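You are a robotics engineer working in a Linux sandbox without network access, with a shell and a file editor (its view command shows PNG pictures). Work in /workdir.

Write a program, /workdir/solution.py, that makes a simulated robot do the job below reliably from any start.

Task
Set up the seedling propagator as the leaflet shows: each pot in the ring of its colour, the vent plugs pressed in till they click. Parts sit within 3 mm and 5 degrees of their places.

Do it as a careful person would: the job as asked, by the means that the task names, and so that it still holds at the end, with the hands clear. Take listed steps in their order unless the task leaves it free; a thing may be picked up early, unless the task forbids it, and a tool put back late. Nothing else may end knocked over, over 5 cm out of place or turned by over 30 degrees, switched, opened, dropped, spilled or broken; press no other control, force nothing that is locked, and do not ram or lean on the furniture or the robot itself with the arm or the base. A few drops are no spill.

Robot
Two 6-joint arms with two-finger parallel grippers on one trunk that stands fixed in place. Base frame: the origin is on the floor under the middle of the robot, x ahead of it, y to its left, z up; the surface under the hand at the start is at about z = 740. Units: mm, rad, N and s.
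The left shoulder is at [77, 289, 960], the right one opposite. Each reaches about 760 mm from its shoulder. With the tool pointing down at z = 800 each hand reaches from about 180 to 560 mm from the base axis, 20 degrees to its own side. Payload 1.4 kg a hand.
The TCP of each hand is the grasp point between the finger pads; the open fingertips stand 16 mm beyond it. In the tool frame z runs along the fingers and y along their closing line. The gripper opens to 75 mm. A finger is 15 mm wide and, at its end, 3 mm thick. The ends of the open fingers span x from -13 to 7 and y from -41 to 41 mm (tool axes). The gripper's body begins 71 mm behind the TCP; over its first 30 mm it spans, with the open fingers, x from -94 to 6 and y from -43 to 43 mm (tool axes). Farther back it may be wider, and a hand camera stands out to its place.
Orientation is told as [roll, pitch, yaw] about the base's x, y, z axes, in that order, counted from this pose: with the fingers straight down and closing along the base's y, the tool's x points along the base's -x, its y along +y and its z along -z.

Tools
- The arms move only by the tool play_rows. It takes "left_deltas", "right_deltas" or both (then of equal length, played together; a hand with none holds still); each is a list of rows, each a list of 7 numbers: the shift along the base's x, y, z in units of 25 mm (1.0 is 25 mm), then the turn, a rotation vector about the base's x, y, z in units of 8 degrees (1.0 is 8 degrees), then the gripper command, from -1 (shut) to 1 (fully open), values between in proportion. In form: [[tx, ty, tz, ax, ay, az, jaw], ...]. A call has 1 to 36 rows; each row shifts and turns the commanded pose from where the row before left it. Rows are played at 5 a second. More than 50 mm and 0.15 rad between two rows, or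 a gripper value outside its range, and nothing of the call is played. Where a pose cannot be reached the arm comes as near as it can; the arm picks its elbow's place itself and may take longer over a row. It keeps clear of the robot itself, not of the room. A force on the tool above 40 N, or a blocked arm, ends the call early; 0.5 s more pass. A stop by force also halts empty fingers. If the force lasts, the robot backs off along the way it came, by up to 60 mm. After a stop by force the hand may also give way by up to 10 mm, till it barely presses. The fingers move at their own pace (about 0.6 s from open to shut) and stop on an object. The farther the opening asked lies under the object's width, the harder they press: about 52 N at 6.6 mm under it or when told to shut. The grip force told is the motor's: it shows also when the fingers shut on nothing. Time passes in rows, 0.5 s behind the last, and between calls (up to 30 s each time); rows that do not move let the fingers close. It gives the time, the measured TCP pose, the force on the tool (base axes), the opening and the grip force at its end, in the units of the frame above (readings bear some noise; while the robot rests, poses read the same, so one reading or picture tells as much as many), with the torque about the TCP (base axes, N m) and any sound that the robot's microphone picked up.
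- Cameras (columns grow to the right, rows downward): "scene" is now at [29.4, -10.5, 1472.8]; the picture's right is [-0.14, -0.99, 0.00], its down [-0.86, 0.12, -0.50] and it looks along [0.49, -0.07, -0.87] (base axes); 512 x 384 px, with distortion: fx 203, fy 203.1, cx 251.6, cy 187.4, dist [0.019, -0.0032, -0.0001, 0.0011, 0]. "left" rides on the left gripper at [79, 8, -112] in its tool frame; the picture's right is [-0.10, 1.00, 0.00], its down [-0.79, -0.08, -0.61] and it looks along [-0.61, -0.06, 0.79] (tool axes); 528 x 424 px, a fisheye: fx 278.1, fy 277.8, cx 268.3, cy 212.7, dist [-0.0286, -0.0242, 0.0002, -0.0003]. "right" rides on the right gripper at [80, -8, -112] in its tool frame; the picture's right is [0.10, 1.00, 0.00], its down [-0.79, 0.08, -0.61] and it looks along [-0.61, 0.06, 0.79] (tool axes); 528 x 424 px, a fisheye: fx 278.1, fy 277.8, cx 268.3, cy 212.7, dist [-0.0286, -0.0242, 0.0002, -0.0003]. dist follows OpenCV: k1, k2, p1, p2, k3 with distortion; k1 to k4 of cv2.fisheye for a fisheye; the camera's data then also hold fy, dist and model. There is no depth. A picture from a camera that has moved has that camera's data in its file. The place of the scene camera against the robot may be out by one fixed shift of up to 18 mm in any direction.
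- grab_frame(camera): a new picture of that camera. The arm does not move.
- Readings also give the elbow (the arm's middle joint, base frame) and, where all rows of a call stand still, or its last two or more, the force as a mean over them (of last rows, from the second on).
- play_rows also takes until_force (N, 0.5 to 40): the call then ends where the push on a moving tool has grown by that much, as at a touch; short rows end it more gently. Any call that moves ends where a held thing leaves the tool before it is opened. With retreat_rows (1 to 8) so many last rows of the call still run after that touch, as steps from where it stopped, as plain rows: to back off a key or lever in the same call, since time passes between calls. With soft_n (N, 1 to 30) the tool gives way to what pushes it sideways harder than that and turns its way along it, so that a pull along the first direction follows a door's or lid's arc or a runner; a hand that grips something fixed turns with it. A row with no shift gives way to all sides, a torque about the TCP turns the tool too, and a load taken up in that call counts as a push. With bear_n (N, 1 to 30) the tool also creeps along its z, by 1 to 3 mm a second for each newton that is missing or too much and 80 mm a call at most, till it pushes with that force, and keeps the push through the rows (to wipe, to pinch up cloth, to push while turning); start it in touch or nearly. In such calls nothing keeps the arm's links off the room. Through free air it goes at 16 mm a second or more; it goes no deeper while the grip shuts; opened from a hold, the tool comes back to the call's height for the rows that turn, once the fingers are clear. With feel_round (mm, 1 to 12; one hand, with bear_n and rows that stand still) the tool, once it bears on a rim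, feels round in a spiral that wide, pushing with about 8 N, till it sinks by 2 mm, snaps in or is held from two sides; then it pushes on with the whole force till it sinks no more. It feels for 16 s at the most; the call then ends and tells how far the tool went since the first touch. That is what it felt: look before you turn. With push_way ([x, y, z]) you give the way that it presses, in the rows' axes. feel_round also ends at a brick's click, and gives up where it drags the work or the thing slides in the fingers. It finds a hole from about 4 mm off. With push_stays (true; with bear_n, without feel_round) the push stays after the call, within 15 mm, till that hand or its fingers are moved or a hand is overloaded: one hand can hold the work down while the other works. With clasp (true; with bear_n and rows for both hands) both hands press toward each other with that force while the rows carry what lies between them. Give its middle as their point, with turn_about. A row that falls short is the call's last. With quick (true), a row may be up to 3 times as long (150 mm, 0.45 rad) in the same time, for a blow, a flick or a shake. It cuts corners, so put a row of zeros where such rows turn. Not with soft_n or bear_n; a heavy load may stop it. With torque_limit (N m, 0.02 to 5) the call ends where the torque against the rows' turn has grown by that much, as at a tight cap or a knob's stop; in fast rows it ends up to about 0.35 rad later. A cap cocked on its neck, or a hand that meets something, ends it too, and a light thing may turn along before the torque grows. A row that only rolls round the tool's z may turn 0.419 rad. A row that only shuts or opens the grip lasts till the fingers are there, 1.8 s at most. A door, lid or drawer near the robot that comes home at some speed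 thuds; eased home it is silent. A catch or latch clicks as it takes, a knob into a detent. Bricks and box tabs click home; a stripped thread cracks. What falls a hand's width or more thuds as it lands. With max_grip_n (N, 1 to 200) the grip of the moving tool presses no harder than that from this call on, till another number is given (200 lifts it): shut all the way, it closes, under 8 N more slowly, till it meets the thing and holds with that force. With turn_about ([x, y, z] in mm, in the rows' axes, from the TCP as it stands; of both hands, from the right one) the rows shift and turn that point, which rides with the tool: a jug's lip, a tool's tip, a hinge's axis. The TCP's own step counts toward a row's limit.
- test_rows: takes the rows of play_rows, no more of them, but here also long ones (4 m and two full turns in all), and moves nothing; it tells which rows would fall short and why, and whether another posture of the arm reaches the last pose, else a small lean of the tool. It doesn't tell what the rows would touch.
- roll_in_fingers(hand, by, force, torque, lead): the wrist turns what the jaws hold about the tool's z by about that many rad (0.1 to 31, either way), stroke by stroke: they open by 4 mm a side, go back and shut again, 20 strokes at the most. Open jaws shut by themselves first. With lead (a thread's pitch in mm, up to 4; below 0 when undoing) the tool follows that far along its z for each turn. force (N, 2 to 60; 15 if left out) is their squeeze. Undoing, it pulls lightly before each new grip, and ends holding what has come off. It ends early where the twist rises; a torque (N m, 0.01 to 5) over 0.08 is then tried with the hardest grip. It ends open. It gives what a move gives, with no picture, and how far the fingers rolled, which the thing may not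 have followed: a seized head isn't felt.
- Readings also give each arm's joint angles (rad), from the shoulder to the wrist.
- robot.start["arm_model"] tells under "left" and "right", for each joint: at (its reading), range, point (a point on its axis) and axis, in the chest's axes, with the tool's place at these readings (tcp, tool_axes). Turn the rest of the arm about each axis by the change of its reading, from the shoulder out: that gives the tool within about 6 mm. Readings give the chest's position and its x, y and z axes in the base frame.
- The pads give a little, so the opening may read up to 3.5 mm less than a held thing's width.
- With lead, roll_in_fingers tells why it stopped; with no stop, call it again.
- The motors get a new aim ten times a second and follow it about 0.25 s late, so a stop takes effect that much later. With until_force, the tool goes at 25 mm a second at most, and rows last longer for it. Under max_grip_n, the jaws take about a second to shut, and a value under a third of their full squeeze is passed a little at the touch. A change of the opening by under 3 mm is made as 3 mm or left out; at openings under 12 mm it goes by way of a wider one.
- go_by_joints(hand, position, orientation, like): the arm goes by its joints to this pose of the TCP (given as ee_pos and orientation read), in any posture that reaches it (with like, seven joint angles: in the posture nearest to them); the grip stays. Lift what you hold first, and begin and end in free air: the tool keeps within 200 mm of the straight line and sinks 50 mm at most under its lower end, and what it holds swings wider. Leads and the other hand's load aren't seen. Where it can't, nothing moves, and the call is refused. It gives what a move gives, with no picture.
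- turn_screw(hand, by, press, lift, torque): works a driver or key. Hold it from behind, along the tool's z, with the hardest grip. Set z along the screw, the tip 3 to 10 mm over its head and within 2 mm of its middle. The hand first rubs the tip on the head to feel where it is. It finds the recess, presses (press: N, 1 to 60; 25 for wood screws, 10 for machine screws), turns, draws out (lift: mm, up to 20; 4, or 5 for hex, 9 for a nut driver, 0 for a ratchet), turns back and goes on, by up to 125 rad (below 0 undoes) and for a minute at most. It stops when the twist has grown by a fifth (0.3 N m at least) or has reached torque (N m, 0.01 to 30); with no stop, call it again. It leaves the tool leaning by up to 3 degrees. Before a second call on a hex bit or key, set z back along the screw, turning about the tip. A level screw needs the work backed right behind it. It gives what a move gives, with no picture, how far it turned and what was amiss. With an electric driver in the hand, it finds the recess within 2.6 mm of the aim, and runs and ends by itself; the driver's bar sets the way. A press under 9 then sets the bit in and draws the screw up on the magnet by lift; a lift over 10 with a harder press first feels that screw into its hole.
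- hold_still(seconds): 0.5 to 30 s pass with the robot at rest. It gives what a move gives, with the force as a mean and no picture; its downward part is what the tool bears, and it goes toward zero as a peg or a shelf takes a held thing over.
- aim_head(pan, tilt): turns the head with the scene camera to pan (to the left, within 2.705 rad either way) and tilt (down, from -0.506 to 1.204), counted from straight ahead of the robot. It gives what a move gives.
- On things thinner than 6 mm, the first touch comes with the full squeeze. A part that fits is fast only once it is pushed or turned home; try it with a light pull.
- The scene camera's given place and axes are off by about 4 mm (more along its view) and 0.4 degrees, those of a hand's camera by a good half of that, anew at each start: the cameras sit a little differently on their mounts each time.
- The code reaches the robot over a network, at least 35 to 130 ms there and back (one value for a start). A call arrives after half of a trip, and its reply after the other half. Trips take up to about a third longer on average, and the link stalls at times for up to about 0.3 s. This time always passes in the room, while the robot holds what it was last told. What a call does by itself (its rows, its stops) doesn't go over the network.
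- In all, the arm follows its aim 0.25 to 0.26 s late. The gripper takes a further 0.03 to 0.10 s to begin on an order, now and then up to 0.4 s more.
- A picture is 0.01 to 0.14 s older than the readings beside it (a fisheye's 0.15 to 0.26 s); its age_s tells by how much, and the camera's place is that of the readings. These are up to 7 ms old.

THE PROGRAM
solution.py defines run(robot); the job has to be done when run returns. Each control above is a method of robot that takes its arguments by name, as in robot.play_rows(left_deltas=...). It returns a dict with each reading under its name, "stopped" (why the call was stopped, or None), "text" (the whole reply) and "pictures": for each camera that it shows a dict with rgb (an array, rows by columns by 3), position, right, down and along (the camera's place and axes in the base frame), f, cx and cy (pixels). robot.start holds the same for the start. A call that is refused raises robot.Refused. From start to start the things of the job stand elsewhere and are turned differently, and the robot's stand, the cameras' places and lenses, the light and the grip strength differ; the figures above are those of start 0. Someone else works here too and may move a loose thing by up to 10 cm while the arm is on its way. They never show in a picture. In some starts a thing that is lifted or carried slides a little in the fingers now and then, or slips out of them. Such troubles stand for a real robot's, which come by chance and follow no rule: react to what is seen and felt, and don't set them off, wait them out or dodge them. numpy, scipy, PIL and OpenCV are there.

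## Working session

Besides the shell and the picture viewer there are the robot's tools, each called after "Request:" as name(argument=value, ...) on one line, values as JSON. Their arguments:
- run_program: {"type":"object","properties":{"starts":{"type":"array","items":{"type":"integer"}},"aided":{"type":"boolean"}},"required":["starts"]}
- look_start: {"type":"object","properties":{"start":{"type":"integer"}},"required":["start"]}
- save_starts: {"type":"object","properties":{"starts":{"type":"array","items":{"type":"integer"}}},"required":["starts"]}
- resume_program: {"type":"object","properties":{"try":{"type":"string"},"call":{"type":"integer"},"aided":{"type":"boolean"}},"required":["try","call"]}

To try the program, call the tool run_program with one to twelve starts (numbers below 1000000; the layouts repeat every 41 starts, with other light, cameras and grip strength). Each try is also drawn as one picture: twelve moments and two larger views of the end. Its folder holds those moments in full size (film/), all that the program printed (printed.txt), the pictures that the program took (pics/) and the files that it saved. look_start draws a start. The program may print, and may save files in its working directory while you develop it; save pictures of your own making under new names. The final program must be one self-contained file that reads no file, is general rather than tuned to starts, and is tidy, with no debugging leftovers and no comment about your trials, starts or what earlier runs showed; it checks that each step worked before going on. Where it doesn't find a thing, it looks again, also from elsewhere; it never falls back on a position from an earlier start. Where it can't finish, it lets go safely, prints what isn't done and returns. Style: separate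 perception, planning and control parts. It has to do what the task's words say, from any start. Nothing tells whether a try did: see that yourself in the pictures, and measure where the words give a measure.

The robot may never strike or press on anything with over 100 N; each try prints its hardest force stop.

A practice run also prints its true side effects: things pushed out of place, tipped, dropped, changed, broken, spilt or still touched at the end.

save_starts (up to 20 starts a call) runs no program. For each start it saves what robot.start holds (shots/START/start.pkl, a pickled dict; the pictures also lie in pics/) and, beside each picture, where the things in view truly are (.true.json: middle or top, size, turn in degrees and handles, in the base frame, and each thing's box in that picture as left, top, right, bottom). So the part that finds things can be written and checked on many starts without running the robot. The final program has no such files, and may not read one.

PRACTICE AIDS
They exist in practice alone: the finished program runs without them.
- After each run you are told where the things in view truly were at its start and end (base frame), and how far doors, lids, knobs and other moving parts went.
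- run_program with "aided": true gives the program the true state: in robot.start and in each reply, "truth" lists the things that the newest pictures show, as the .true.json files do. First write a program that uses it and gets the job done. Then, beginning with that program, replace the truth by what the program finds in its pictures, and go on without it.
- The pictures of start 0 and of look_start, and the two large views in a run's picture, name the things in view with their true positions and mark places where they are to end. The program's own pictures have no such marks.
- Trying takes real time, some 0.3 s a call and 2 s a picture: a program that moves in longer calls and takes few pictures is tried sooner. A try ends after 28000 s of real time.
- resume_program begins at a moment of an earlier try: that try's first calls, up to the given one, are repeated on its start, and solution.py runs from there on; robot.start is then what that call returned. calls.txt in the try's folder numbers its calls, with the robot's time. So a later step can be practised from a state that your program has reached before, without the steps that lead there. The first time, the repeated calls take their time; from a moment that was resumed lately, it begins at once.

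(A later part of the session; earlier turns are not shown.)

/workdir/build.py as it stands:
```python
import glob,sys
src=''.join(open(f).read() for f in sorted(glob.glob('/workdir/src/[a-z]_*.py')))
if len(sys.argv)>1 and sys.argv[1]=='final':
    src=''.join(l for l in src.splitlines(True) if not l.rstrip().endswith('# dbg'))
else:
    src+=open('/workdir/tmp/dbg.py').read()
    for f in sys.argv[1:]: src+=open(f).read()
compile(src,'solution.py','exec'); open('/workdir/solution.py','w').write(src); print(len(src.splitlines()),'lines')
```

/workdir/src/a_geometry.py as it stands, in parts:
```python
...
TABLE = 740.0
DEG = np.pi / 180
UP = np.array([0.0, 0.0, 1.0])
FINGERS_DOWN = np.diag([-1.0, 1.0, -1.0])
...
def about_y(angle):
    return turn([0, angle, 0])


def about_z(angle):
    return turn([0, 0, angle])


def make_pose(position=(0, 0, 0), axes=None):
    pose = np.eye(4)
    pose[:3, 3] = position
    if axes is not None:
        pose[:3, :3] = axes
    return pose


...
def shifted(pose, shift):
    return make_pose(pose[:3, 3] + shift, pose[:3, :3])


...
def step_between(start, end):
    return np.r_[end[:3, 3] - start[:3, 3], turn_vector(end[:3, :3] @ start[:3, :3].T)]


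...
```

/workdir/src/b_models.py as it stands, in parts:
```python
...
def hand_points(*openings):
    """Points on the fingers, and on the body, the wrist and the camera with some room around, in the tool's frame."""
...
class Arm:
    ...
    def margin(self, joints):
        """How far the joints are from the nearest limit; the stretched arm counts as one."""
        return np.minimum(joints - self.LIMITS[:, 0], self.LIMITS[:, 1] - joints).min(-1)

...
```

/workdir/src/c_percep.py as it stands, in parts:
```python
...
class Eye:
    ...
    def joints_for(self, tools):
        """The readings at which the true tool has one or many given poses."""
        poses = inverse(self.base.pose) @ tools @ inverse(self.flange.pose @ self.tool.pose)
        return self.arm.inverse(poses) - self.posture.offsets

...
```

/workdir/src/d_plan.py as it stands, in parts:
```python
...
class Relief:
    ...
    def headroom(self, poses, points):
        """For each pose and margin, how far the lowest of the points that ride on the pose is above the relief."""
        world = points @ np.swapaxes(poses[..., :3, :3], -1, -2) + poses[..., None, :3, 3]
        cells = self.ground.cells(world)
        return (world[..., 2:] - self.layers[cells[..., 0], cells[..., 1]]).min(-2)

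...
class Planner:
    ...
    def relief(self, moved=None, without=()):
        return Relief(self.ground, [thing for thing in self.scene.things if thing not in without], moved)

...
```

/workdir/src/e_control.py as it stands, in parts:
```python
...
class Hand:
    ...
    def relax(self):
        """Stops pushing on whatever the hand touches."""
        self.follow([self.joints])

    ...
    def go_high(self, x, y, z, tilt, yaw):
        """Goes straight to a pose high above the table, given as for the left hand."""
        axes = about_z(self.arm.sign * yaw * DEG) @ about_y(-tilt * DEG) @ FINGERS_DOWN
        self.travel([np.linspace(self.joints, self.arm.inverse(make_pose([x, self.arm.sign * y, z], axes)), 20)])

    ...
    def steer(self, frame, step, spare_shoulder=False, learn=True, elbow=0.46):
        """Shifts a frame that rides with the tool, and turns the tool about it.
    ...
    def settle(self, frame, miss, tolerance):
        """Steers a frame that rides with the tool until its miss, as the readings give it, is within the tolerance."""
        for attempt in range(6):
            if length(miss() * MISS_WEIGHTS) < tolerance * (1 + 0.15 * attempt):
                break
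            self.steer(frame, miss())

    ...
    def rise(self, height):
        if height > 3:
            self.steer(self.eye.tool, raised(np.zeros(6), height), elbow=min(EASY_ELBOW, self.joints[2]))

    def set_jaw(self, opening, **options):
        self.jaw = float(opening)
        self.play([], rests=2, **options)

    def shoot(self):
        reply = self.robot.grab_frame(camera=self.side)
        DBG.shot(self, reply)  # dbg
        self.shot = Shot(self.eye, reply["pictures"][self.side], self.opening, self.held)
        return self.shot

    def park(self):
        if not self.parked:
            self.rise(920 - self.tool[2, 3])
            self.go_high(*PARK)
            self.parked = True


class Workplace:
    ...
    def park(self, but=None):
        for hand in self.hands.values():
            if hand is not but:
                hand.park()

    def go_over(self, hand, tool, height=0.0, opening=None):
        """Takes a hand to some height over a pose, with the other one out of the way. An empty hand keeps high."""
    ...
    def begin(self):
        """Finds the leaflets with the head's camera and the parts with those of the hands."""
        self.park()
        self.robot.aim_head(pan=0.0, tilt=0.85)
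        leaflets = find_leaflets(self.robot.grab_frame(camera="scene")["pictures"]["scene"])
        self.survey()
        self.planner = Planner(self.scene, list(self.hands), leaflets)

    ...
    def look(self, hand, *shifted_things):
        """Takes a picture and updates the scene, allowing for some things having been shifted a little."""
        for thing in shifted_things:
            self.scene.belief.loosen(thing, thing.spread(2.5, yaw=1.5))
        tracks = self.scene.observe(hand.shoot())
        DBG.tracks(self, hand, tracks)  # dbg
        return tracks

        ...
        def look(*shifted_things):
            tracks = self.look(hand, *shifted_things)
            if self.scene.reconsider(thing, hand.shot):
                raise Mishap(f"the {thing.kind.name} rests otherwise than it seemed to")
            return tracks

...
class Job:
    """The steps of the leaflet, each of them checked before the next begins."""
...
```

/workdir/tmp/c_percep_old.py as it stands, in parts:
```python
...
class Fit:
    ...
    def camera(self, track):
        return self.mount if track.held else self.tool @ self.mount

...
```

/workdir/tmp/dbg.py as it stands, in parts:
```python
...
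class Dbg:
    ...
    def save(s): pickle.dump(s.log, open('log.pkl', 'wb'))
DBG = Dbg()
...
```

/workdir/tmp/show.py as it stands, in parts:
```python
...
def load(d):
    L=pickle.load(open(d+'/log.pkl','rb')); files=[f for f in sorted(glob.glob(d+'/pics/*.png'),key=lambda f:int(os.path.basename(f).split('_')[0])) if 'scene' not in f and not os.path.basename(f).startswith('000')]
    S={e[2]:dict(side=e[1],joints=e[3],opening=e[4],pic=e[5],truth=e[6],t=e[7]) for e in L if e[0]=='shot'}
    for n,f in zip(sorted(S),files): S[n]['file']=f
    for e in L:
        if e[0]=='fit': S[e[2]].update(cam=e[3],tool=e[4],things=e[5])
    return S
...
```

```bash
cd /workdir && python tmp/sum.py 032_start3 && python tmp/hist.py 032_start3 "red vent plug" | tail -70; cat tmp/hist.py; cat tmp/show.py
```

```text
032_start3 
    60 float r12/-45(2.7) r16.1 
   134 tube l22/60(5.4) RF67/0.92/t20 [laying the tube cannot be put down as it is held] r3.99 
   185 blue pot r42/50(3.7) r16.7 
   232 white pot l42/-35(3.1) r15.7 
   288 plug l28/-35(5.1) r16.2 S:blue reloc S:float reloc S:white RF103/0.83/t80 
   376 rack r7/15(0.2) ... d0.64 r1.07 ok 
   436 tube l22/10(0.2) .. d0.87 r1.26 ok 
   496 float r12/-55(5.6)> r3.61 
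   551 float r12/10(0.0) . d2.05 r1.64 ok 
   602 yellow pot r42/15(0.1) . d1.49 r0.83 S:plug RF31/0.99/t90 ok 
   661 orange pot l42/-10(2.1) T:'stopped in row 4 (left hand): the held thing left the tool; the commanded po [the left arm was stopped (the held thing left the tool)] S:orange reloc 
   712 white pot r42/-50(4.7)> r1.71 
   783 white pot r42/10(0.3) AGAIN AGAIN .. d1.74 r1.76 ok 
   860 blue pot r42/50(7.1)> r3.82 
   918 blue pot r42/10(0.2) .. d3.37 r3.23 ok 
   993 orange pot r42/-66(17.2) r2.9 
  1057 orange pot r42/-50(5.6)> r3.15 
  1109 orange pot r42/10(0.3) . d2.85 r2.57 ok S:rack 
  1173 dome l47/10(0.0) ..... d2.84 r1.07 ok 
  1252 plug r28/60(10.5) RF58/0.83/t83 T:'stopped in row 23 (right hand): the held thing left the tool; the commanded [the right arm was stopped (the held thing left the tool)] S:plug reloc 
  1352 plug l28/10(0.0) AGAIN AGAIN [the plug is not where it was] S:plug 
  1398 plug l28/5(0.1) AGAIN AGAIN . d1.27 P27! . d0.99 P27! ... d0.92 P27! . d1.0 P27! . d2.46 P27! .... d1.69 P27! .. d1.7 P27! .. d3.05 P27! [the plug does not go in] r0.36 S:plug 
  1725 plug l28/0(0.4) AGAIN AGAIN [the fingers missed the plug] S:plug 
  1798 plug l28/25(1.1) AGAIN AGAIN [the plug is not where it was] S:plug 
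  1857 plug l28/-5(1.9) AGAIN AGAIN [the plug is not where it was] S:plug 
  1921 plug l28/-5(2.4) AGAIN [the plug is not where it was] S:plug 
  1980 plug l28/30(2.9) AGAIN AGAIN [the fingers missed the plug] S:plug 
  2048 plug l28/30(3.1) AGAIN [the plug is not where it was] S:plug 
  2100 plug l28/10(3.8) AGAIN [the plug is not where it was] S:plug 
  2158 plug l28/-15(4.0) AGAIN AGAIN [the plug is not where it was] S:plug 
  2219 plug l28/20(3.5) AGAIN [the plug is not where it was] S:plug 
  2266 plug l28/35(4.1) AGAIN AGAIN ... d6.54 . d6.37 . d6.34 ... d5.9 .... d6.62 .. d6.16 .. d5.91 .. d10.8 [the plug does not go in] r1.99 S:plug 
  2521 plug r28/15(0.2) AGAIN [the plug is not where it was] S:plug 
  2548 plug r28/0(4.0) AGAIN [the plug is not where it was] S:plug 
  2578 plug r28/0(6.0) AGAIN AGAIN [the plug does not show in the hand] r0.96 S:plug RF36/0.87/t180 
  2650 plug r28/-50(7.8) RF45/0.86/t90 [the plug rests otherwise than it seemed to] 
  2669 plug r28/90(10.1) RF34/0.74/t90 [the plug rests otherwise than it seemed to] 
  2708 plug r28/85(10.3) RF50/0.78/t52 r1.06 
  2770 plug r28/50(7.8)> r6.51 
  2839 plug r28/10(0.1) ... d6.92 .... d6.88 .. d2.44 P9 r0.88 ok 
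  2937 plug r28/15(0.6) AGAIN .... d6.39 .. d5.59 . d5.1 .. d6.6 .. d6.18 .... d5.94 .... d5.42 .. d6.87 [the plug does not go in] r2.26 S:plug 
  3171 plug l28/25(2.0) AGAIN AGAIN .... d2.23 P27! [the plug does not show in the hand] r3.79 S:plug 
  3271 plug l28/30(3.1) AGAIN [the plug is not where it was] S:plug reloc TRACEBACK END 3314.0
# 422 3084 red vent plug [379. -39. 848.] 0 (seen before at #421)
# 422 3084 red vent plug [362.  68. 860.] 91 (seen before at #422)
# 423 3088 red vent plug [379. -39. 848.] 0 (seen before at #422)
# 423 3088 red vent plug [361.  67. 860.] 91 (seen before at #423)
# 424 3094 red vent plug [379. -39. 848.] 0 (seen before at #423)
# 424 3094 red vent plug [360.  69. 858.] 91 (seen before at #424)
# 425 3098 red vent plug [379. -39. 848.] 0 (seen before at #424)
# 425 3098 red vent plug [360.  69. 859.] 91 (seen before at #425)
# 426 3106 red vent plug [379. -39. 848.] 0 (seen before at #425)
# 426 3106 red vent plug [363.  71. 855.] 92 (seen before at #426)
# 427 3108 red vent plug [379. -39. 848.] 0 (seen before at #426)
# 427 3108 red vent plug [363.  71. 889.] 92 (seen before at #427)
# 428 3118 red vent plug [379. -40. 848.] 0 (seen before at #427)
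# 428 3118 red vent plug [365.  74. 860.] 91 (seen before at #428)
# 429 3123 red vent plug [379. -40. 848.] 0 (seen before at #428)
# 429 3123 red vent plug [363.  73. 858.] 91 (seen before at #429)
# 430 3127 red vent plug [379. -39. 848.] 0 (seen before at #429)
# 430 3127 red vent plug [364.  73. 856.] 91 (seen before at #430)
# 431 3129 red vent plug [380. -39. 848.] 0 (seen before at #430)
# 431 3129 red vent plug [365.  74. 893.] 92 (seen before at #431)
# 432 3140 red vent plug [380. -39. 848.] 0 (seen before at #431)
# 432 3140 red vent plug [312. 168. 780.] 90 (seen before at #432)
# 433 3148 red vent plug [380. -39. 848.] 0 (seen before at #432)
# 433 3148 red vent plug [311. 170. 754.] 92 (seen before at #433)
# 434 3152 red vent plug [380. -39. 848.] 0 (seen before at #433)
# 434 3152 red vent plug [317. 171. 754.] 90 (seen before at #434)
# 435 3171 red vent plug [380. -39. 848.] 0 (seen before at #434)
# 435 3171 red vent plug [317. 171. 754.] 90 (seen before at #435)
# 436 3176 red vent plug [380. -39. 848.] 0 (seen before at #435)
# 436 3176 red vent plug [317. 171. 754.] 90 (seen before at #436)
# 437 3180 red vent plug [380. -39. 848.] 0 (seen before at #436)
# 437 3180 red vent plug [317. 171. 754.] 90 (seen before at #437)
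# 438 3182 red vent plug [380. -39. 848.] 0 (seen before at #437)
# 438 3182 red vent plug [317. 171. 754.] 90 (seen before at #438)
# 439 3184 red vent plug [380. -39. 848.] 0 (seen before at #438)
# 439 3184 red vent plug [317. 171. 754.] 90 (seen before at #439)
# 440 3186 red vent plug [380. -39. 848.] 0 (seen before at #439)
# 440 3186 red vent plug [317. 171. 754.] 90 (seen before at #440)
# 441 3190 red vent plug [380. -39. 848.] 0 (seen before at #440)
# 441 3190 red vent plug [318. 172. 754.] 90 (seen before at #441)
# 442 3192 red vent plug [380. -39. 848.] 0 (seen before at #441)
# 442 3192 red vent plug [320. 171. 776.] 89 (seen before at #442)
# 443 3204 red vent plug [380. -39. 848.] 0 (seen before at #442)
# 443 3204 red vent plug [353.  72. 890.] 90 (seen before at #443)
# 444 3211 red vent plug [380. -39. 848.] 0 (seen before at #443)
# 444 3211 red vent plug [356.  68. 863.] 91 (seen before at #444)
# 445 3214 red vent plug [380. -39. 848.] 0 (seen before at #444)
# 445 3214 red vent plug [358.  69. 864.] 90 (seen before at #445)
# 446 3215 red vent plug [380. -39. 848.] 0 (seen before at #445)
# 446 3215 red vent plug [357.  70. 862.] 90 (seen before at #446)
# 447 3219 red vent plug [380. -39. 848.] 0 (seen before at #446)
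# 447 3219 red vent plug [358.  69. 863.] 90 (seen before at #447)
# 448 3224 red vent plug [380. -39. 848.] 0 (seen before at #447)
# 448 3224 red vent plug [358.  69. 856.] 90 (seen before at #448)
# 449 3239 red vent plug [380. -39. 848.] 0 (seen before at #448)
# 449 3239 red vent plug [358.  70. 897.] 87 (seen before at #449)
# 450 3251 red vent plug [380. -39. 848.] 0 (seen before at #449)
# 450 3251 red vent plug [367. 167. 788.] 90 (seen before at #450)
# 451 3258 red vent plug [380. -39. 848.] 0 (seen before at #450)
# 451 3258 red vent plug [365. 168. 754.] 89 (seen before at #451)
# 452 3263 red vent plug [380. -39. 848.] 0 (seen before at #451)
# 452 3263 red vent plug [371. 170. 754.] 90 (seen before at #452)
# 453 3271 red vent plug [380. -39. 848.] 0 (seen before at #452)
# 453 3271 red vent plug [371. 170. 754.] 90 (seen before at #453)
# 454 3275 red vent plug [380. -39. 848.] 0 (seen before at #453)
# 454 3275 red vent plug [371. 170. 754.] 90 (seen before at #454)
# 455 3277 red vent plug [380. -39. 848.] 0 (seen before at #454)
# 455 3277 red vent plug [371. 170. 754.] 90 (seen before at #455)
# 456 3295 red vent plug [380. -39. 848.] 0 (seen before at #455)
# 456 3295 red vent plug [371. 170. 754.] 90 (seen before at #456)
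# usage: hist.py run name : true pose changes of a thing over the shots
import sys,pickle,numpy as np
L=pickle.load(open(f'/workdir/runs/{sys.argv[1]}/log.pkl','rb')); last={}
for e in L:
    if e[0]=='shot':
        for t in e[6]:
            if sys.argv[2] in t['name']:
                c=np.array(t['centre']); k=t['name']
                if k not in last or np.abs(c-last[k][0]).max()>3: print('#',e[2],round(e[7]),k,c,t['tilt'],'(seen before at #%s)'%(last[k][1] if k in last else None))
                last[k]=(c,e[2])
# usage: show.py rundir scale cols n[:name[:half]] ...   overlays of fitted models on the n-th shot (name prefixed by ! = no dots)
exec(open('/workdir/tmp/dev.py').read())
KINDS={k.name:k for k in [make_tray(),make_rack(),make_dome(),*map(make_pot,RINGS),make_float(),make_plug(),make_tube()]}
def load(d):
    L=pickle.load(open(d+'/log.pkl','rb')); files=[f for f in sorted(glob.glob(d+'/pics/*.png'),key=lambda f:int(os.path.basename(f).split('_')[0])) if 'scene' not in f and not os.path.basename(f).startswith('000')]
    S={e[2]:dict(side=e[1],joints=e[3],opening=e[4],pic=e[5],truth=e[6],t=e[7]) for e in L if e[0]=='shot'}
    for n,f in zip(sorted(S),files): S[n]['file']=f
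    for e in L:
        if e[0]=='fit': S[e[2]].update(cam=e[3],tool=e[4],things=e[5])
    return S
def view_of(s):
    p=dict(s['pic']); p['rgb']=cv2.imread(s['file'])[...,::-1]; return View(p,s.get('cam',cam_of(p)))
if __name__=='__main__':
    d=sys.argv[1]; S=load(d if '/' in d else 'runs/'+d); sc=float(sys.argv[2]); ims=[]
    for a in sys.argv[4:]:
        a=a.split(':'); s=S[int(a[0])]; v=view_of(s); uv=[]; box=None; plain=len(a)>1 and a[1].startswith('!')
        for name,T,c,m,f,_ in s.get('things',[]):
            P=KINDS[name].edges(carry(inverse(T),s['cam'][:3,3]),0.02)[0]; px=v.pixels(carry(inverse(s['cam'])@T,P))
            if c and not plain: uv.append((px,(0,0,255) if m>0.42 else (255,0,255)))
            if len(a)>1 and name.startswith(a[1].strip('!')) and c:
                ctr=v.pixels(carry(inverse(s['cam'])@T,KINDS[name].hull.centre)); h=float(a[2]) if len(a)>2 else 150
                if box is None or c>cbest: box=(ctr[0]-h,ctr[1]-h*0.8,ctr[0]+h,ctr[1]+h*0.8); cbest=c
        k=sc*150/(float(a[2]) if len(a)>2 else 150) if box else sc
        im=dots(v.rgb,uv,k,box); cv2.putText(im,a[0],(4,16),0,0.55,(0,255,255),2); ims.append(im)
    mont(ims,int(sys.argv[3]))
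```

```bash
cd /workdir && awk '$1>1250 && $1<1480' runs/032_start3/dbg.txt | cut -c1-260 | grep -v lower | head -90
```

```text
1252.2   #185 m3 dome 411/0.96 e[ 4.4 -5.1  0.2]y0.6t0.2/0 tray 4/0.00 e[ 3.5 -5.  -0. ]y0.6t0.0/0
1252.2 released [ 0.3 -0.9 -0.2][-0.  -0.2  0. ] fault 1.07
1252.2 DONE dome
1252.2 MOVE plug right w 28 tilt 60 cost 10.5 from [ 386. -145.  754.] to [ 319. -196.  754.] skew 0 cpu 205
1286.2   #186 m3 plug 41/1.00 e[ 5.5 -4.9 -0.2]t90.0/90
1286.2    refit 41/0.99/t90 41/0.99/t90 False
1290.2   #187 m1 plug 60/0.95 e[ 4.8 -4.5 -0.2]t90.0/90
1290.2    refit 60/0.95/t90 60/0.95/t90 False
1292.8   #188 m1 plug 57/0.79 e[ 4.8 -4.3 -0.2]t90.0/90
1292.8    refit 58/0.86/t90 58/0.86/t90 False
1296.2 grasp miss [-0.4 -0.3 -0.5][ 0.2 -1.2 -0.2]
1297.9 closed 26.4 28
1297.9   #189 m3 plug 45/0.65 e[ 5.2 -2.9 -0.6]t89.5/90
1299.9   #190 m1 plug 48/0.67 e[ 5.  -2.4  0.1]t88.5/90
1299.9    refit 56/0.75/t84 58/0.83/t83 True
1306.2 STOPPED stopped in row 23 (right hand): the held thing left the tool; the commanded pose is now the measured one [ 1.   0.  -0.2] 0.0
1306.2 TEXT ['stopped in row 23 (right hand): the held thing left the tool; the commanded pose is now the measured one']
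1306.2 MISHAP the right arm was stopped (the held thing left the tool)
1309.9 SEARCH plug
1316.7   #191 m4 plug 32/0.00 e[-61.1 -69.8   0.8]t90.0/53
1316.7    refit 32/0.00/t90 31/0.00/t90 False
1316.7    sightings 0.49/[426. -93.]t0 0.44/[ 421. -106.]t90 0.45/[429. -90.]t180
1335.0   #192 m4 plug 31/0.00 e[-61.1 -69.8   0.8]t90.0/53
1335.0    refit 32/0.00/t90 31/0.00/t90 False
1335.0    sightings 0.49/[426. -93.]t0 0.44/[ 421. -106.]t90 0.46/[429. -90.]t180
1352.0   #193 m4 plug 30/0.00 e[-61.1 -69.8   0.8]t90.0/53
1352.0    refit 30/0.00/t90 27/0.00/t90 False
1352.0    sightings 0.59/[423. -93.]t0 0.58/[ 421. -106.]t90 0.58/[410. -94.]t90 0.52/[425. -89.]t180
1352.0 relocated plug [423.3 -91.1 740. ]
1352.0 MOVE plug left w 28 tilt 10 cost 0.04 from [278. 381. 740.] to [363.  68. 838.] skew 0 cpu 223
1378.2   #194 m3 plug 36/0.57 e[ 1.  -0.8 -2. ]t0.0/49 dome 0/0.00 e[ 4.1 -5.3 -0.1]y0.8t0.1/0
1384.1   #195 m3 plug 106/0.30 e[ 1.  -0.8 -2. ]t0.0/49 dome 0/0.00 e[ 4.1 -5.3 -0.1]y0.8t0.1/0
1385.6 AGAIN
1385.6   #196 m1 plug 104/0.35 e[ 1.  -0.8 -2. ]t0.0/49 dome 0/0.00 e[ 4.1 -5.3 -0.1]y0.8t0.1/0
1387.4   #197 m1 plug 119/0.25 e[ 1.  -0.8 -2. ]t0.0/49 dome 0/0.00 e[ 4.1 -5.3 -0.1]y0.8t0.1/0
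1389.0 AGAIN
1389.0   #198 m1 plug 118/0.27 e[ 1.  -0.8 -2. ]t0.0/49 dome 0/0.00 e[ 4.1 -5.3 -0.1]y0.8t0.1/0
1389.0 MISHAP the plug is not where it was
1389.0 SEARCH plug
1398.0   #199 m2 plug 36/0.73 e[ 0.8 -0.5 -2. ]t0.0/49
1398.0 MOVE plug left w 28 tilt 5 cost 0.12 from [278. 380. 740.] to [363.  68. 838.] skew 0 cpu 230
1418.7   #200 m2 plug 36/0.66 e[ 2.4 -4.1 -2. ]t0.0/49 dome 9/0.00 e[ 4.1 -5.  -0.1]y0.8t0.1/0
1424.8   #201 m3 plug 105/0.38 e[ 2.4 -4.1 -2. ]t0.0/49 dome 0/0.00 e[ 4.1 -5.  -0.1]y0.8t0.1/0
1426.4 AGAIN
1426.4   #202 m1 plug 105/0.37 e[ 2.4 -4.1 -2. ]t0.0/49 dome 0/0.00 e[ 4.1 -5.  -0.1]y0.8t0.1/0
1429.3   #203 m2 plug 114/0.40 e[ 2.4 -4.1 -2. ]t0.0/49 dome 0/0.00 e[ 4.1 -5.  -0.1]y0.8t0.1/0
1430.9 AGAIN
1430.9   #204 m1 plug 112/0.41 e[ 2.4 -4.1 -2. ]t0.0/49 dome 0/0.00 e[ 4.1 -5.  -0.1]y0.8t0.1/0
1432.2 grasp miss [-1.  -0.3 -0.1][-0.2  0.8 -0. ]
1433.9 closed 27.5 28
1433.9   #205 m2 plug 108/0.39 e[ 1.8 -3.9 -4. ]t0.7/42 dome 0/0.00 e[ 4.1 -5.  -0.1]y0.8t0.1/0
1435.6   #206 m1 plug 108/0.39 e[ 2.5 -4.5 -3. ]t1.1/42 dome 0/0.00 e[ 4.1 -5.  -0.1]y0.8t0.1/0
1435.6    refit 109/0.38/t1 103/0.40/t12 False
1446.5   #207 m2 plug 105/0.41 e[ 5.4 -4.2 -4.2]t0.4/43 dome 293/0.93 e[ 4.6 -5.8 -0.1]y0.5t0.1/0
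1446.5    refit 104/0.42/t5 104/0.42/t5 False
1454.5   #208 m6 plug 108/0.39 e[ 5.2 -4.6 -4.8]t0.4/43 dome 283/0.87 e[ 4.6 -5.6 -0.1]y0.5t0.2/0
1454.5 align [0.4 0.4 1.2][-0.2 -0.1  0. ]
1456.2 entered [-0.1  0.   3. ][0.1 0.2 0. ] [ 0.5 -0.8 -0.3]
1458.5   #209 m3 plug 103/0.38 e[ 5.7 -4.6 -4.8]t0.9/43 dome 254/0.75 e[ 4.8 -5.4 -0.1]y0.5t0.2/0
1458.5    refit 97/0.37/t1 92/0.39/t11 False
1458.5 down [-0.1  0.7 -0.8][0.6 0.9 0. ] fault 1.27 [ 1.3 -0.8  2.7]
1469.7 pressed 27 [ 1.  -0.8 24.4] False
1473.1   #210 m11 plug 105/0.35 e[ 6.  -4.4 -4.8]t1.6/44 dome 285/0.92 e[ 4.7 -5.6 -0.1]y0.4t0.2/0
1473.1    refit 104/0.39/t2 103/0.40/t11 False
```

```bash
cd /workdir && python - <<'E'
import pickle,numpy as np
L=pickle.load(open('runs/032_start3/log.pkl','rb')); last=[]
for e in L:
    if e[0]=='shot':
        cur=sorted([(tuple(np.round(t['centre']).astype(int).tolist()),t['tilt']) for t in e[6] if 'plug' in t['name']])
        new=[c for c in cur if not any(np.abs(np.array(c[0])-l[0]).max()<4 and abs(c[1]-l[1])<6 for l in last)]
        if new and all(c[0][2]<760 for c in new): print(e[2],round(e[7]),e[1],new)
        last=(last+new)[-400:]
E
grep -n "plug" runs/032_start3/dbg.txt | grep -E "MOVE|reloc|sightings|LAID" | cut -c1-200
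```

```text
1 20 left [((267, 379, 750), 0), ((314, 271, 750), 0)]
46 313 left [((275, 379, 753), 37)]
50 342 left [((381, -130, 754), 90)]
191 1317 right [((416, -90, 753), 53)]
240 1695 left [((363, 169, 753), 46)]
248 1798 right [((373, 162, 754), 90)]
269 2048 right [((369, 163, 754), 90)]
328 2496 left [((381, -157, 754), 92)]
342 2611 right [((404, -96, 753), 51)]
346 2636 right [((472, -118, 753), 52)]
357 2766 right [((439, -218, 757), 89)]
365 2834 right [((433, -208, 751), 3)]
433 3148 right [((311, 170, 754), 92)]
434 3152 right [((317, 171, 754), 90)]
451 3258 left [((365, 168, 754), 89)]
452 3263 left [((371, 170, 754), 90)]
84: 287.7 MOVE plug left w 28 tilt -35 cost 5.08 from [318. 268. 740.] to [ 391. -142.  770.] skew 0 cpu 46
101: 342.5 LAID float[534.  50. 747.][ 0. -1. -0.] blue pot[ 304. -243.  756.][1.  0.  0.2] white pot[552. -89. 756.][-1.   0.   0.2] plug[ 394. -142.  754.][-0.  1.  0.]
477:1252.2 MOVE plug right w 28 tilt 60 cost 10.5 from [ 386. -145.  754.] to [ 319. -196.  754.] skew 0 cpu 205
502:1352.0 relocated plug [423.3 -91.1 740. ]
503:1352.0 MOVE plug left w 28 tilt 10 cost 0.04 from [278. 381. 740.] to [363.  68. 838.] skew 0 cpu 223
514:1398.0 MOVE plug left w 28 tilt 5 cost 0.12 from [278. 380. 740.] to [363.  68. 838.] skew 0 cpu 230
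650:1724.7 MOVE plug left w 28 tilt 0 cost 0.37 from [366. 164. 740.] to [362.  67. 838.] skew 0 cpu 265
663:1798.5 MOVE plug left w 28 tilt 25 cost 1.12 from [375. 156. 741.] to [381. -42. 838.] skew 0 cpu 278
674:1857.0 MOVE plug left w 28 tilt -5 cost 1.95 from [375. 156. 741.] to [362.  67. 838.] skew 0 cpu 291
685:1921.3 MOVE plug left w 28 tilt -5 cost 2.4 from [375. 156. 741.] to [363.  67. 838.] skew 0 cpu 304
692:1980.2 MOVE plug left w 28 tilt 30 cost 2.86 from [375. 156. 741.] to [382. -42. 838.] skew 0 cpu 316
705:2048.3 MOVE plug left w 28 tilt 30 cost 3.07 from [371. 157. 740.] to [382. -43. 838.] skew 0 cpu 334
712:2100.0 MOVE plug left w 28 tilt 10 cost 3.82 from [371. 157. 740.] to [382. -43. 838.] skew 0 cpu 345
719:2158.2 MOVE plug left w 28 tilt -15 cost 3.95 from [371. 157. 740.] to [382. -43. 838.] skew 0 cpu 358
730:2219.1 MOVE plug left w 28 tilt 20 cost 3.47 from [371. 158. 740.] to [382. -44. 838.] skew 0 cpu 370
737:2266.1 MOVE plug left w 28 tilt 35 cost 4.09 from [372. 158. 740.] to [382. -43. 838.] skew 0 cpu 386
868:2521.2 MOVE plug right w 28 tilt 15 cost 0.22 from [ 386. -161.  740.] to [386. -46. 838.] skew 0 cpu 426
875:2548.3 MOVE plug right w 28 tilt 0 cost 3.98 from [ 406. -100.  740.] to [385. -45. 838.] skew 0 cpu 428
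884:2578.5 MOVE plug right w 28 tilt 0 cost 5.96 from [ 407. -101.  740.] to [386. -45. 838.] skew 0 cpu 431
916:2650.2 MOVE plug right w 28 tilt -50 cost 7.82 from [ 483. -120.  760.] to [ 499. -178.  754.] skew 0 cpu 452
920:2668.9 MOVE plug right w 28 tilt 90 cost 10.07 from [ 468. -122.  754.] to [ 445. -214.  754.] skew 0 cpu 499
924:2707.7 MOVE plug right w 28 tilt 85 cost 10.28 from [ 470. -117.  754.] to [ 445. -214.  754.] skew 0 cpu 538
942:2769.9 MOVE plug right w 28 tilt 50 cost 7.76 from [ 446. -214.  754.] to [ 439. -214.  740.] skew 0 cpu 574
962:2839.1 MOVE plug right w 28 tilt 10 cost 0.09 from [ 445. -211.  740.] to [384. -45. 838.] skew 0 cpu 579
1015:2937.0 MOVE plug right w 28 tilt 15 cost 0.55 from [ 385. -161.  742.] to [364.  65. 838.] skew 0 cpu 591
1149:3171.3 MOVE plug left w 28 tilt 25 cost 2.05 from [316. 164. 740.] to [361.  66. 838.] skew 0 cpu 620
1195:3271.3 MOVE plug left w 28 tilt 30 cost 3.09 from [374. 164. 740.] to [363.  66. 838.] skew 0 cpu 630
1203:3295.3 relocated plug [366.5 174.1 753.8]
```

```bash
cd /workdir && awk '$1>280 && $1<345' runs/032_start3/dbg.txt | cut -c1-230 | grep -v lower | head -40; python - <<'E'
import pickle,numpy as np
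L=pickle.load(open('runs/032_start3/log.pkl','rb')); last=[]
for e in L:
    if e[0]=='shot' and 36<e[2]<52:
        print(e[2],round(e[7]),e[1],[(np.round(t['centre']).tolist(),t['tilt']) for t in e[6] if 'plug' in t['name']])
    if e[0]=='fit' and 42<e[2]<50: print('   tool',e[4][:3,3].round(),e[4][:3,0].round(2),e[4][:3,2].round(2))
E
export OMP_NUM_THREADS=1; python tmp/show.py 032_start3 1 3 43 44 45 46 47 48
```

```text
 283.1   #41 m7 white pot 221/0.47 e[ 3.3 -1.8  1.8]t80.9/81
 283.1    refit 223/0.50/t81 221/0.51/t81 False
 287.7   #42 m3 white pot 190/0.81 e[ 4.9 -2.3  0.7]t79.6/81
 287.7 released [ 1.6  1.4 15.6][ 0.  -0.9  0.2] fault 15.76
 287.7 MOVE plug left w 28 tilt -35 cost 5.08 from [318. 268. 740.] to [ 391. -142.  770.] skew 0 cpu 46
 300.6   #43 m3 plug 32/1.00 e[ 4.3 -3.3  0. ]t0.0/0
 304.9   #44 m2 plug 107/0.98 e[ 4.7 -3.3  0. ]t0.0/0
 307.9   #45 m2 plug 119/1.00 e[ 4.9 -3.3  0. ]t0.0/0
 311.7 grasp miss [ 0.3  0.2 -2.2][-0.1 -0.3 -0.4]
 312.9 closed 26.4 28
 312.9   #46 m4 plug 103/0.98 e[ 4.3 -3.8  1. ]t1.4/0
 314.7   #47 m1 plug 103/1.00 e[ 4.5 -2.9  0.8]t1.7/2
 329.2   #48 m2 plug 103/0.97 e[ 6.9 -2.8 -0.2]t88.5/89
 338.5   #49 m7 plug 22/0.09 e[ 6.1 -2.3  0.3]t89.6/91
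 342.5   #50 m3 plug 7/0.00 e[13.  -1.6 -0.2]t90.0/90
 342.5 released [-3.  -0.4 16. ][-0.   0.  -0.3] fault 16.29
 342.5 LAID float[534.  50. 747.][ 0. -1. -0.] blue pot[ 304. -243.  756.][1.  0.  0.2] white pot[552. -89. 756.][-1.   0.   0.2] plug[ 394. -142.  754.][-0.  1.  0.]
 342.5 SEARCH blue pot
37 256 left [([314.0, 271.0, 750.0], 0), ([267.0, 379.0, 750.0], 0)]
38 259 left [([314.0, 271.0, 750.0], 0), ([267.0, 379.0, 750.0], 0)]
39 261 left [([314.0, 271.0, 750.0], 0), ([267.0, 379.0, 750.0], 0)]
40 274 left [([314.0, 271.0, 750.0], 0), ([267.0, 379.0, 750.0], 0)]
41 283 left [([314.0, 271.0, 750.0], 0), ([267.0, 379.0, 750.0], 0)]
42 288 left [([314.0, 271.0, 750.0], 0), ([267.0, 379.0, 750.0], 0)]
43 301 left [([314.0, 271.0, 750.0], 0), ([267.0, 379.0, 750.0], 0)]
   tool [316. 270. 864.] [-0.01 -0.83  0.56] [-0.   -0.56 -0.83]
44 305 left [([314.0, 271.0, 750.0], 0), ([267.0, 379.0, 750.0], 0)]
   tool [320. 273. 784.] [-0.   -0.82  0.57] [-0.   -0.57 -0.82]
45 308 left [([314.0, 271.0, 750.0], 0), ([267.0, 379.0, 750.0], 1)]
   tool [319. 272. 768.] [ 0.01 -0.82  0.57] [ 0.   -0.57 -0.82]
46 313 left [([317.0, 272.0, 750.0], 0), ([275.0, 379.0, 753.0], 37)]
   tool [321. 273. 769.] [ 0.   -0.82  0.58] [ 0.   -0.58 -0.82]
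47 315 left [([322.0, 274.0, 768.0], 2), ([277.0, 380.0, 752.0], 49)]
   tool [326. 276. 787.] [-0.02 -0.83  0.56] [ 0.02 -0.56 -0.83]
48 329 left [([387.0, -126.0, 798.0], 89), ([277.0, 380.0, 752.0], 49)]
   tool [ 394. -111.  803.] [-0.01  0.58 -0.82] [ 0.01 -0.82 -0.58]
49 338 left [([387.0, -130.0, 768.0], 91), ([277.0, 380.0, 752.0], 49)]
   tool [ 393. -114.  773.] [ 0.05  0.56 -0.83] [ 0.04 -0.83 -0.56]
50 342 left [([381.0, -130.0, 754.0], 90), ([277.0, 380.0, 752.0], 49)]
51 351 left [([381.0, -130.0, 754.0], 90), ([277.0, 380.0, 752.0], 49)]
```

View /workdir/tmp/m.png

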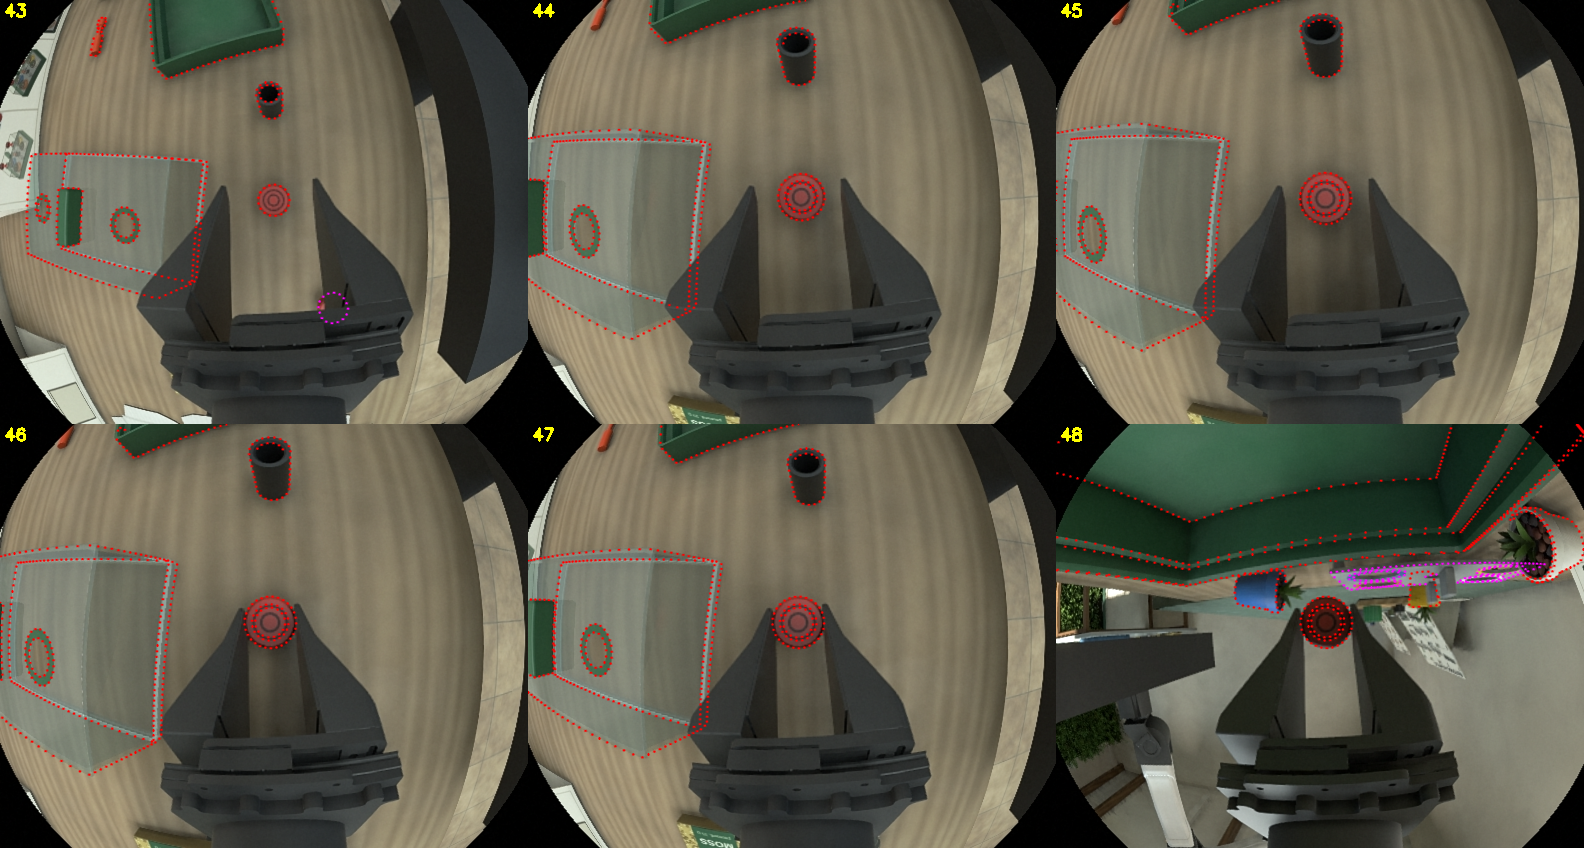

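```bash
cd /workdir && ls runs/032_start3/film/ && python - <<'E'
import cv2,glob
f=sorted(glob.glob('runs/032_start3/film/*.png'))
ims=[cv2.imread(x) for x in f]
print([i.shape for i in ims])
E
```

```text
00_0s.png
01_53s.png
02_182s.png
03_298s.png
04_459s.png
05_732s.png
06_1120s.png
07_1382s.png
08_1699s.png
09_2100s.png
10_2887s.png
11_3314s.png
[(400, 640, 3), (400, 640, 3), (400, 640, 3), (400, 640, 3), (400, 640, 3), (400, 640, 3), (400, 640, 3), (400, 640, 3), (400, 640, 3), (400, 640, 3), (400, 640, 3), (400, 640, 3)]
```

View /workdir/runs/032_start3/film.png

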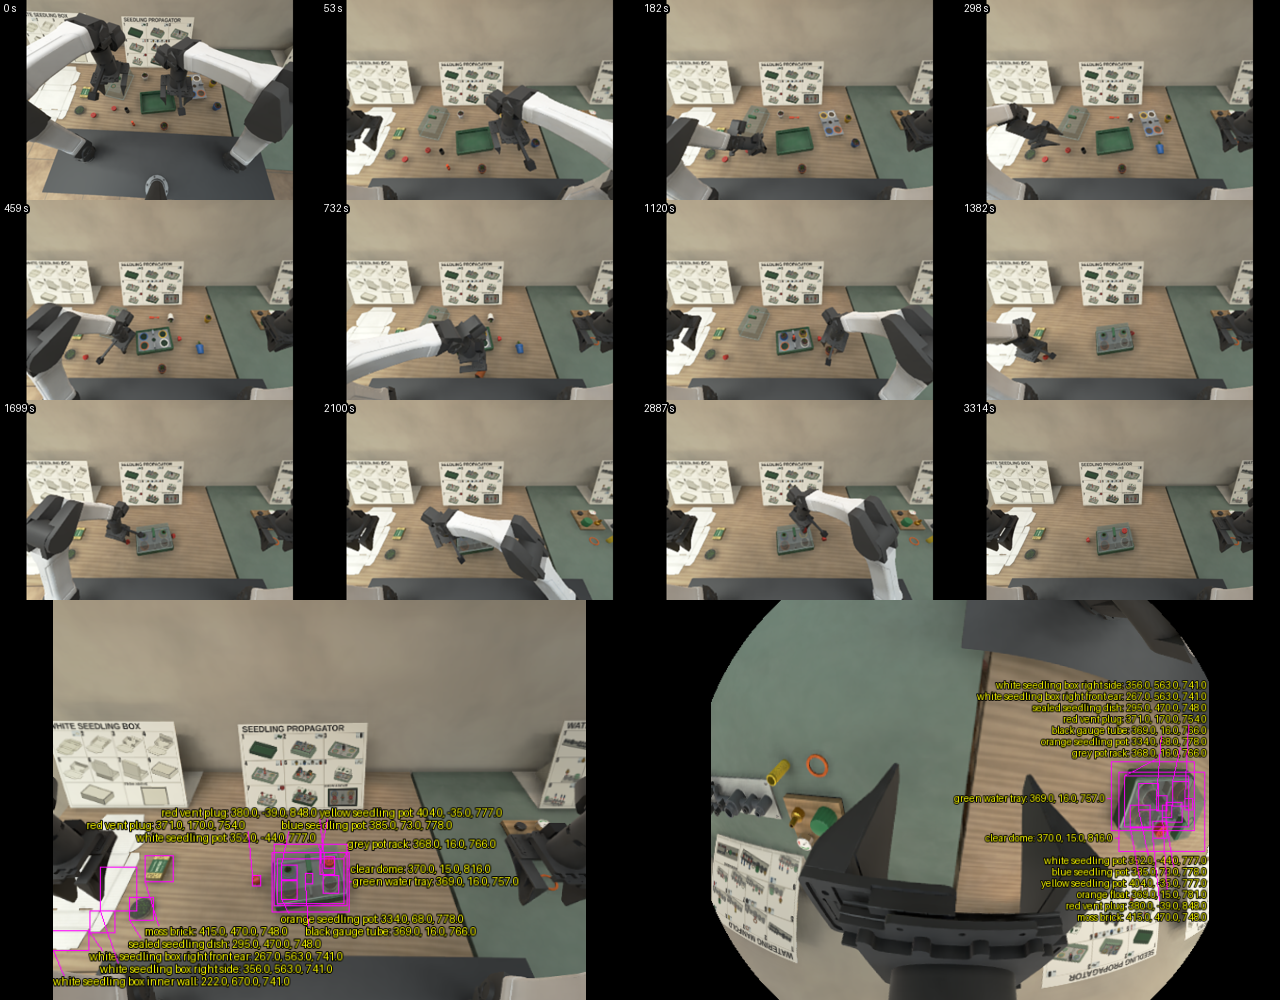

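```bash
cd /workdir && cat tmp/dbg.py | head -80; cat tmp/dev.py | head -40
```

```text
import pickle, time, traceback
np.set_printoptions(precision=1, suppress=True, linewidth=200)
NAMES = {'green water tray': 'tray', 'grey pot rack': 'rack', 'clear dome': 'dome', 'black gauge tube': 'tube', 'orange float': 'float', 'red vent plug': 'plug', **{c + ' seedling pot': c + ' pot' for c in RINGS}}
class Dbg:
    def __init__(s): s.log = []; s.truth = []; s.t = 0; s.n = 0; s.focus = None; s.out = open('dbg.txt', 'w'); s.moves = 0
    def fmt(s, a):
        if isinstance(a, np.ndarray) and a.shape == (6,): return str(a[:3].round(1)) + str((a[3:] / DEG).round(1))
        return str(round(a, 2) if isinstance(a, float) else a)
    def note(s, *a): print(f'{s.t:6.1f}', *map(s.fmt, a), file=s.out, flush=True)
    def played(s, hand, commands, r):
        s.t = r['time']; s.moves += 1
        s.log.append(('play', hand.side, np.array(commands), hand.joints, hand.middle.copy(), hand.force, hand.opening, s.t))
        if r['stopped']: s.note('STOPPED', r['stopped'], hand.force, hand.opening)
        extra = [l for l in r['text'].splitlines() if l.strip() and not l.startswith(('time', 'left_', 'right_', 'chest', 'head pan', 'left joints allow', 'right joints allow'))]
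        if extra: s.note('TEXT', str(extra)[:300])
    def shot(s, hand, r):
        s.truth = r.get('truth') or []; s.n += 1; s.pic = r['pictures'][hand.side]
        s.log.append(('shot', hand.side, s.n, hand.joints, hand.opening, {k: v for k, v in s.pic.items() if k != 'rgb'}, s.truth, s.t))
    def err(s, th):
        T = [t for t in s.truth if NAMES.get(t['name']) == th.kind.name]
        if not T: return ''
        c = carry(th.world, [0, 0, th.kind.height / 2]); t = min(T, key=lambda t: length(c - t['centre']))
        return f"e{(c - t['centre']).round(1)}" + ('' if th.kind.is_round else f"y{((heading(th.world) / DEG - t['yaw']) + 90) % 180 - 90:.1f}") + f"t{lean(th.world) / DEG:.1f}/{t['tilt']}"
    def tracks(s, job, hand, tracks):
        s.log.append(('fit', hand.side, s.n, hand.eye.camera.world, hand.tool, [(t.kind.name, t.world, k.count, k.match, k.fill, k.seen) for t, k in tracks.items()]))
        f = [t for t in (s.focus or []) if t in tracks]
        bad = [f'{t.kind.name}:{k.match:.2f}' for t, k in tracks.items() if t not in f and not k.good and k.in_view > 0.7]
        s.note(f'  #{s.n} m{s.moves}', *[f'{t.kind.name} {tracks[t].count}/{tracks[t].match:.2f} {s.err(t)}' for t in f], *(['BAD'] + bad if bad else [])); s.moves = 0
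    def scene(s, job, tag, thing=None):
        if thing is None: s.note(tag, *[f'{t.kind.name}{t.world[:2, 3].round()}' for t in job.scene.things])
        s.save()
    def move(s, thing, m):
        s.focus = [thing] + (m.seat.parent.lineage()[:1] if m.seat.parent else [])
        s.note('MOVE', thing.kind.name, m.eye.arm.side, 'w', m.grip.width, 'tilt', round(np.degrees(np.arcsin(-m.hold[2, 0]))), 'cost', float(m.cost), 'from', thing.world[:3, 3].round(), 'to', m.seat.world[:3, 3].round(), 'skew', round(m.skew / DEG), 'cpu', round(time.process_time()))
    def save(s): pickle.dump(s.log, open('log.pkl', 'wb'))
DBG = Dbg()
_run = run
def run(robot):
    try: _run(robot)
    except Exception: DBG.note(traceback.format_exc()); print(traceback.format_exc()[-600:])
    DBG.note('END cpu', round(time.process_time()), 'pics', DBG.n); DBG.save()
import os,glob,pickle,json,sys,time
for _f in sorted(glob.glob(os.environ.get('SRC','/workdir/src')+'/[a-z]_*.py')): exec(compile(open(_f).read(),_f,'exec'))
sys.path.insert(0,'/workdir/tmp'); from mont import mont
np.set_printoptions(precision=2,suppress=True,linewidth=170)
LAY=pickle.load(open('/workdir/tmp/layouts.pkl','rb'))
NAMES={'green water tray':'tray','grey pot rack':'rack','clear dome':'dome','black gauge tube':'tube','orange float':'float','red vent plug':'plug',**{c+' seedling pot':c+' pot' for c in RINGS}}
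def truth(s): return [(NAMES[t['name']],make_pose([*t['centre'][:2],740],about_z(t['yaw']*DEG))) for t in LAY[s%41] if t['name'] in NAMES]
def cam_of(p): return make_pose(p['position'],turn(turn_vector(np.array([p['right'],p['down'],p['along']],float).T)))
def tool_of(r,s): return make_pose(r[s+'_ee_pos'],Rotation.from_euler('xyz',r[s+'_orientation']).as_matrix()@FINGERS_DOWN)
def dots(rgb,uvs,scale=2,box=None):
    im=cv2.resize(rgb.astype(np.uint8)[...,::-1],None,fx=scale,fy=scale,interpolation=cv2.INTER_CUBIC)
    for uv,col in uvs:
        for u in uv:
            if np.all(np.abs(u)<2000): cv2.circle(im,tuple(np.round(((u+0.5)*scale-0.5)*16).astype(int)),10,col,-1,cv2.LINE_AA,4)
    if box is not None: im=im[max(0,int(box[1]*scale)):int(box[3]*scale),max(0,int(box[0]*scale)):int(box[2]*scale)]
    return im
```

```bash
cd /workdir && cat > tmp/exp_hand.py <<'E'

# practice only: measures the hand's rear corner by touching the table
def run(robot):
    job=Job(robot); W=job.place
    try:
        W.begin(); P=W.planner; relief=P.relief()
        L,R=W.hands.values()
        pts=hand_points(46)
        for hand in (R,L):
          for tilt in (-45,-52,-60,-70):
            axes=[about_z(y*DEG)@about_y(-tilt*DEG)@FINGERS_DOWN for y in range(-180,180,15)]
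            low=(pts@axes[0].T)[:,2].min()
            tools=np.array([make_pose([x,y,TABLE-low+24],a) for x in range(240,620,20) for y in range(-520,400,20) for a in axes])
            j=hand.eye.joints_for(tools); m=hand.arm.margin(j); m2=hand.arm.margin(hand.eye.joints_for(make_pose(60*UP)@tools))
            ok=(m>0.1)&(m2>0.05); tools=tools[ok]; m=m[ok]
            room=relief.headroom(tools,pts)[:,2]
            ok=room>20; 
            if not ok.any(): print('none',hand.side,tilt); continue
            tool=tools[ok][np.argmax(m[ok])]
            W.go_over(hand,tool,50,46); W.look(hand); hand.settle(hand.eye.tool,lambda:step_between(hand.tool,tool),2); W.look(hand); W.look(hand)
            goal=tool.copy(); out=[]
            for k in range(24):
                goal=shifted(goal,-2*UP); hand.steer(hand.eye.tool,step_between(hand.tool,goal),learn=False)
                lag=hand.tool[2,3]-goal[2,3]; out.append((round(hand.tool[2,3],1),round(lag,1),round(hand.force[2],1)))
                if lag>2.5 and hand.force[2]>3: break
            hand.relax(); tr=W.look(hand); W.look(hand)
            T=hand.tool
            print(hand.side,tilt,'tool',T[:3,3].round(1),'up in tool',T[2,:3].round(3).tolist(),'depth',round(T[2,3]-TABLE,1),'model',round(-(pts@T[2,:3]).min(),1),'seen',sum(t.count for t in tr.values() if t.good),out[-3:])
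            hand.rise(60)
        W.park()
        R.go_high(400,30,900,0,0); R.set_jaw(46); R.parked=True
        L.go_high(400,260,930,50,-90); L.shoot(); DBG.log.append(('side',L.eye.camera.world,R.tool))
    except Exception: print(traceback.format_exc()[-800:])
    DBG.save()
E
export OMP_NUM_THREADS=1 OPENBLAS_NUM_THREADS=1; python build.py tmp/exp_hand.py
```

```text
2276 lines
```

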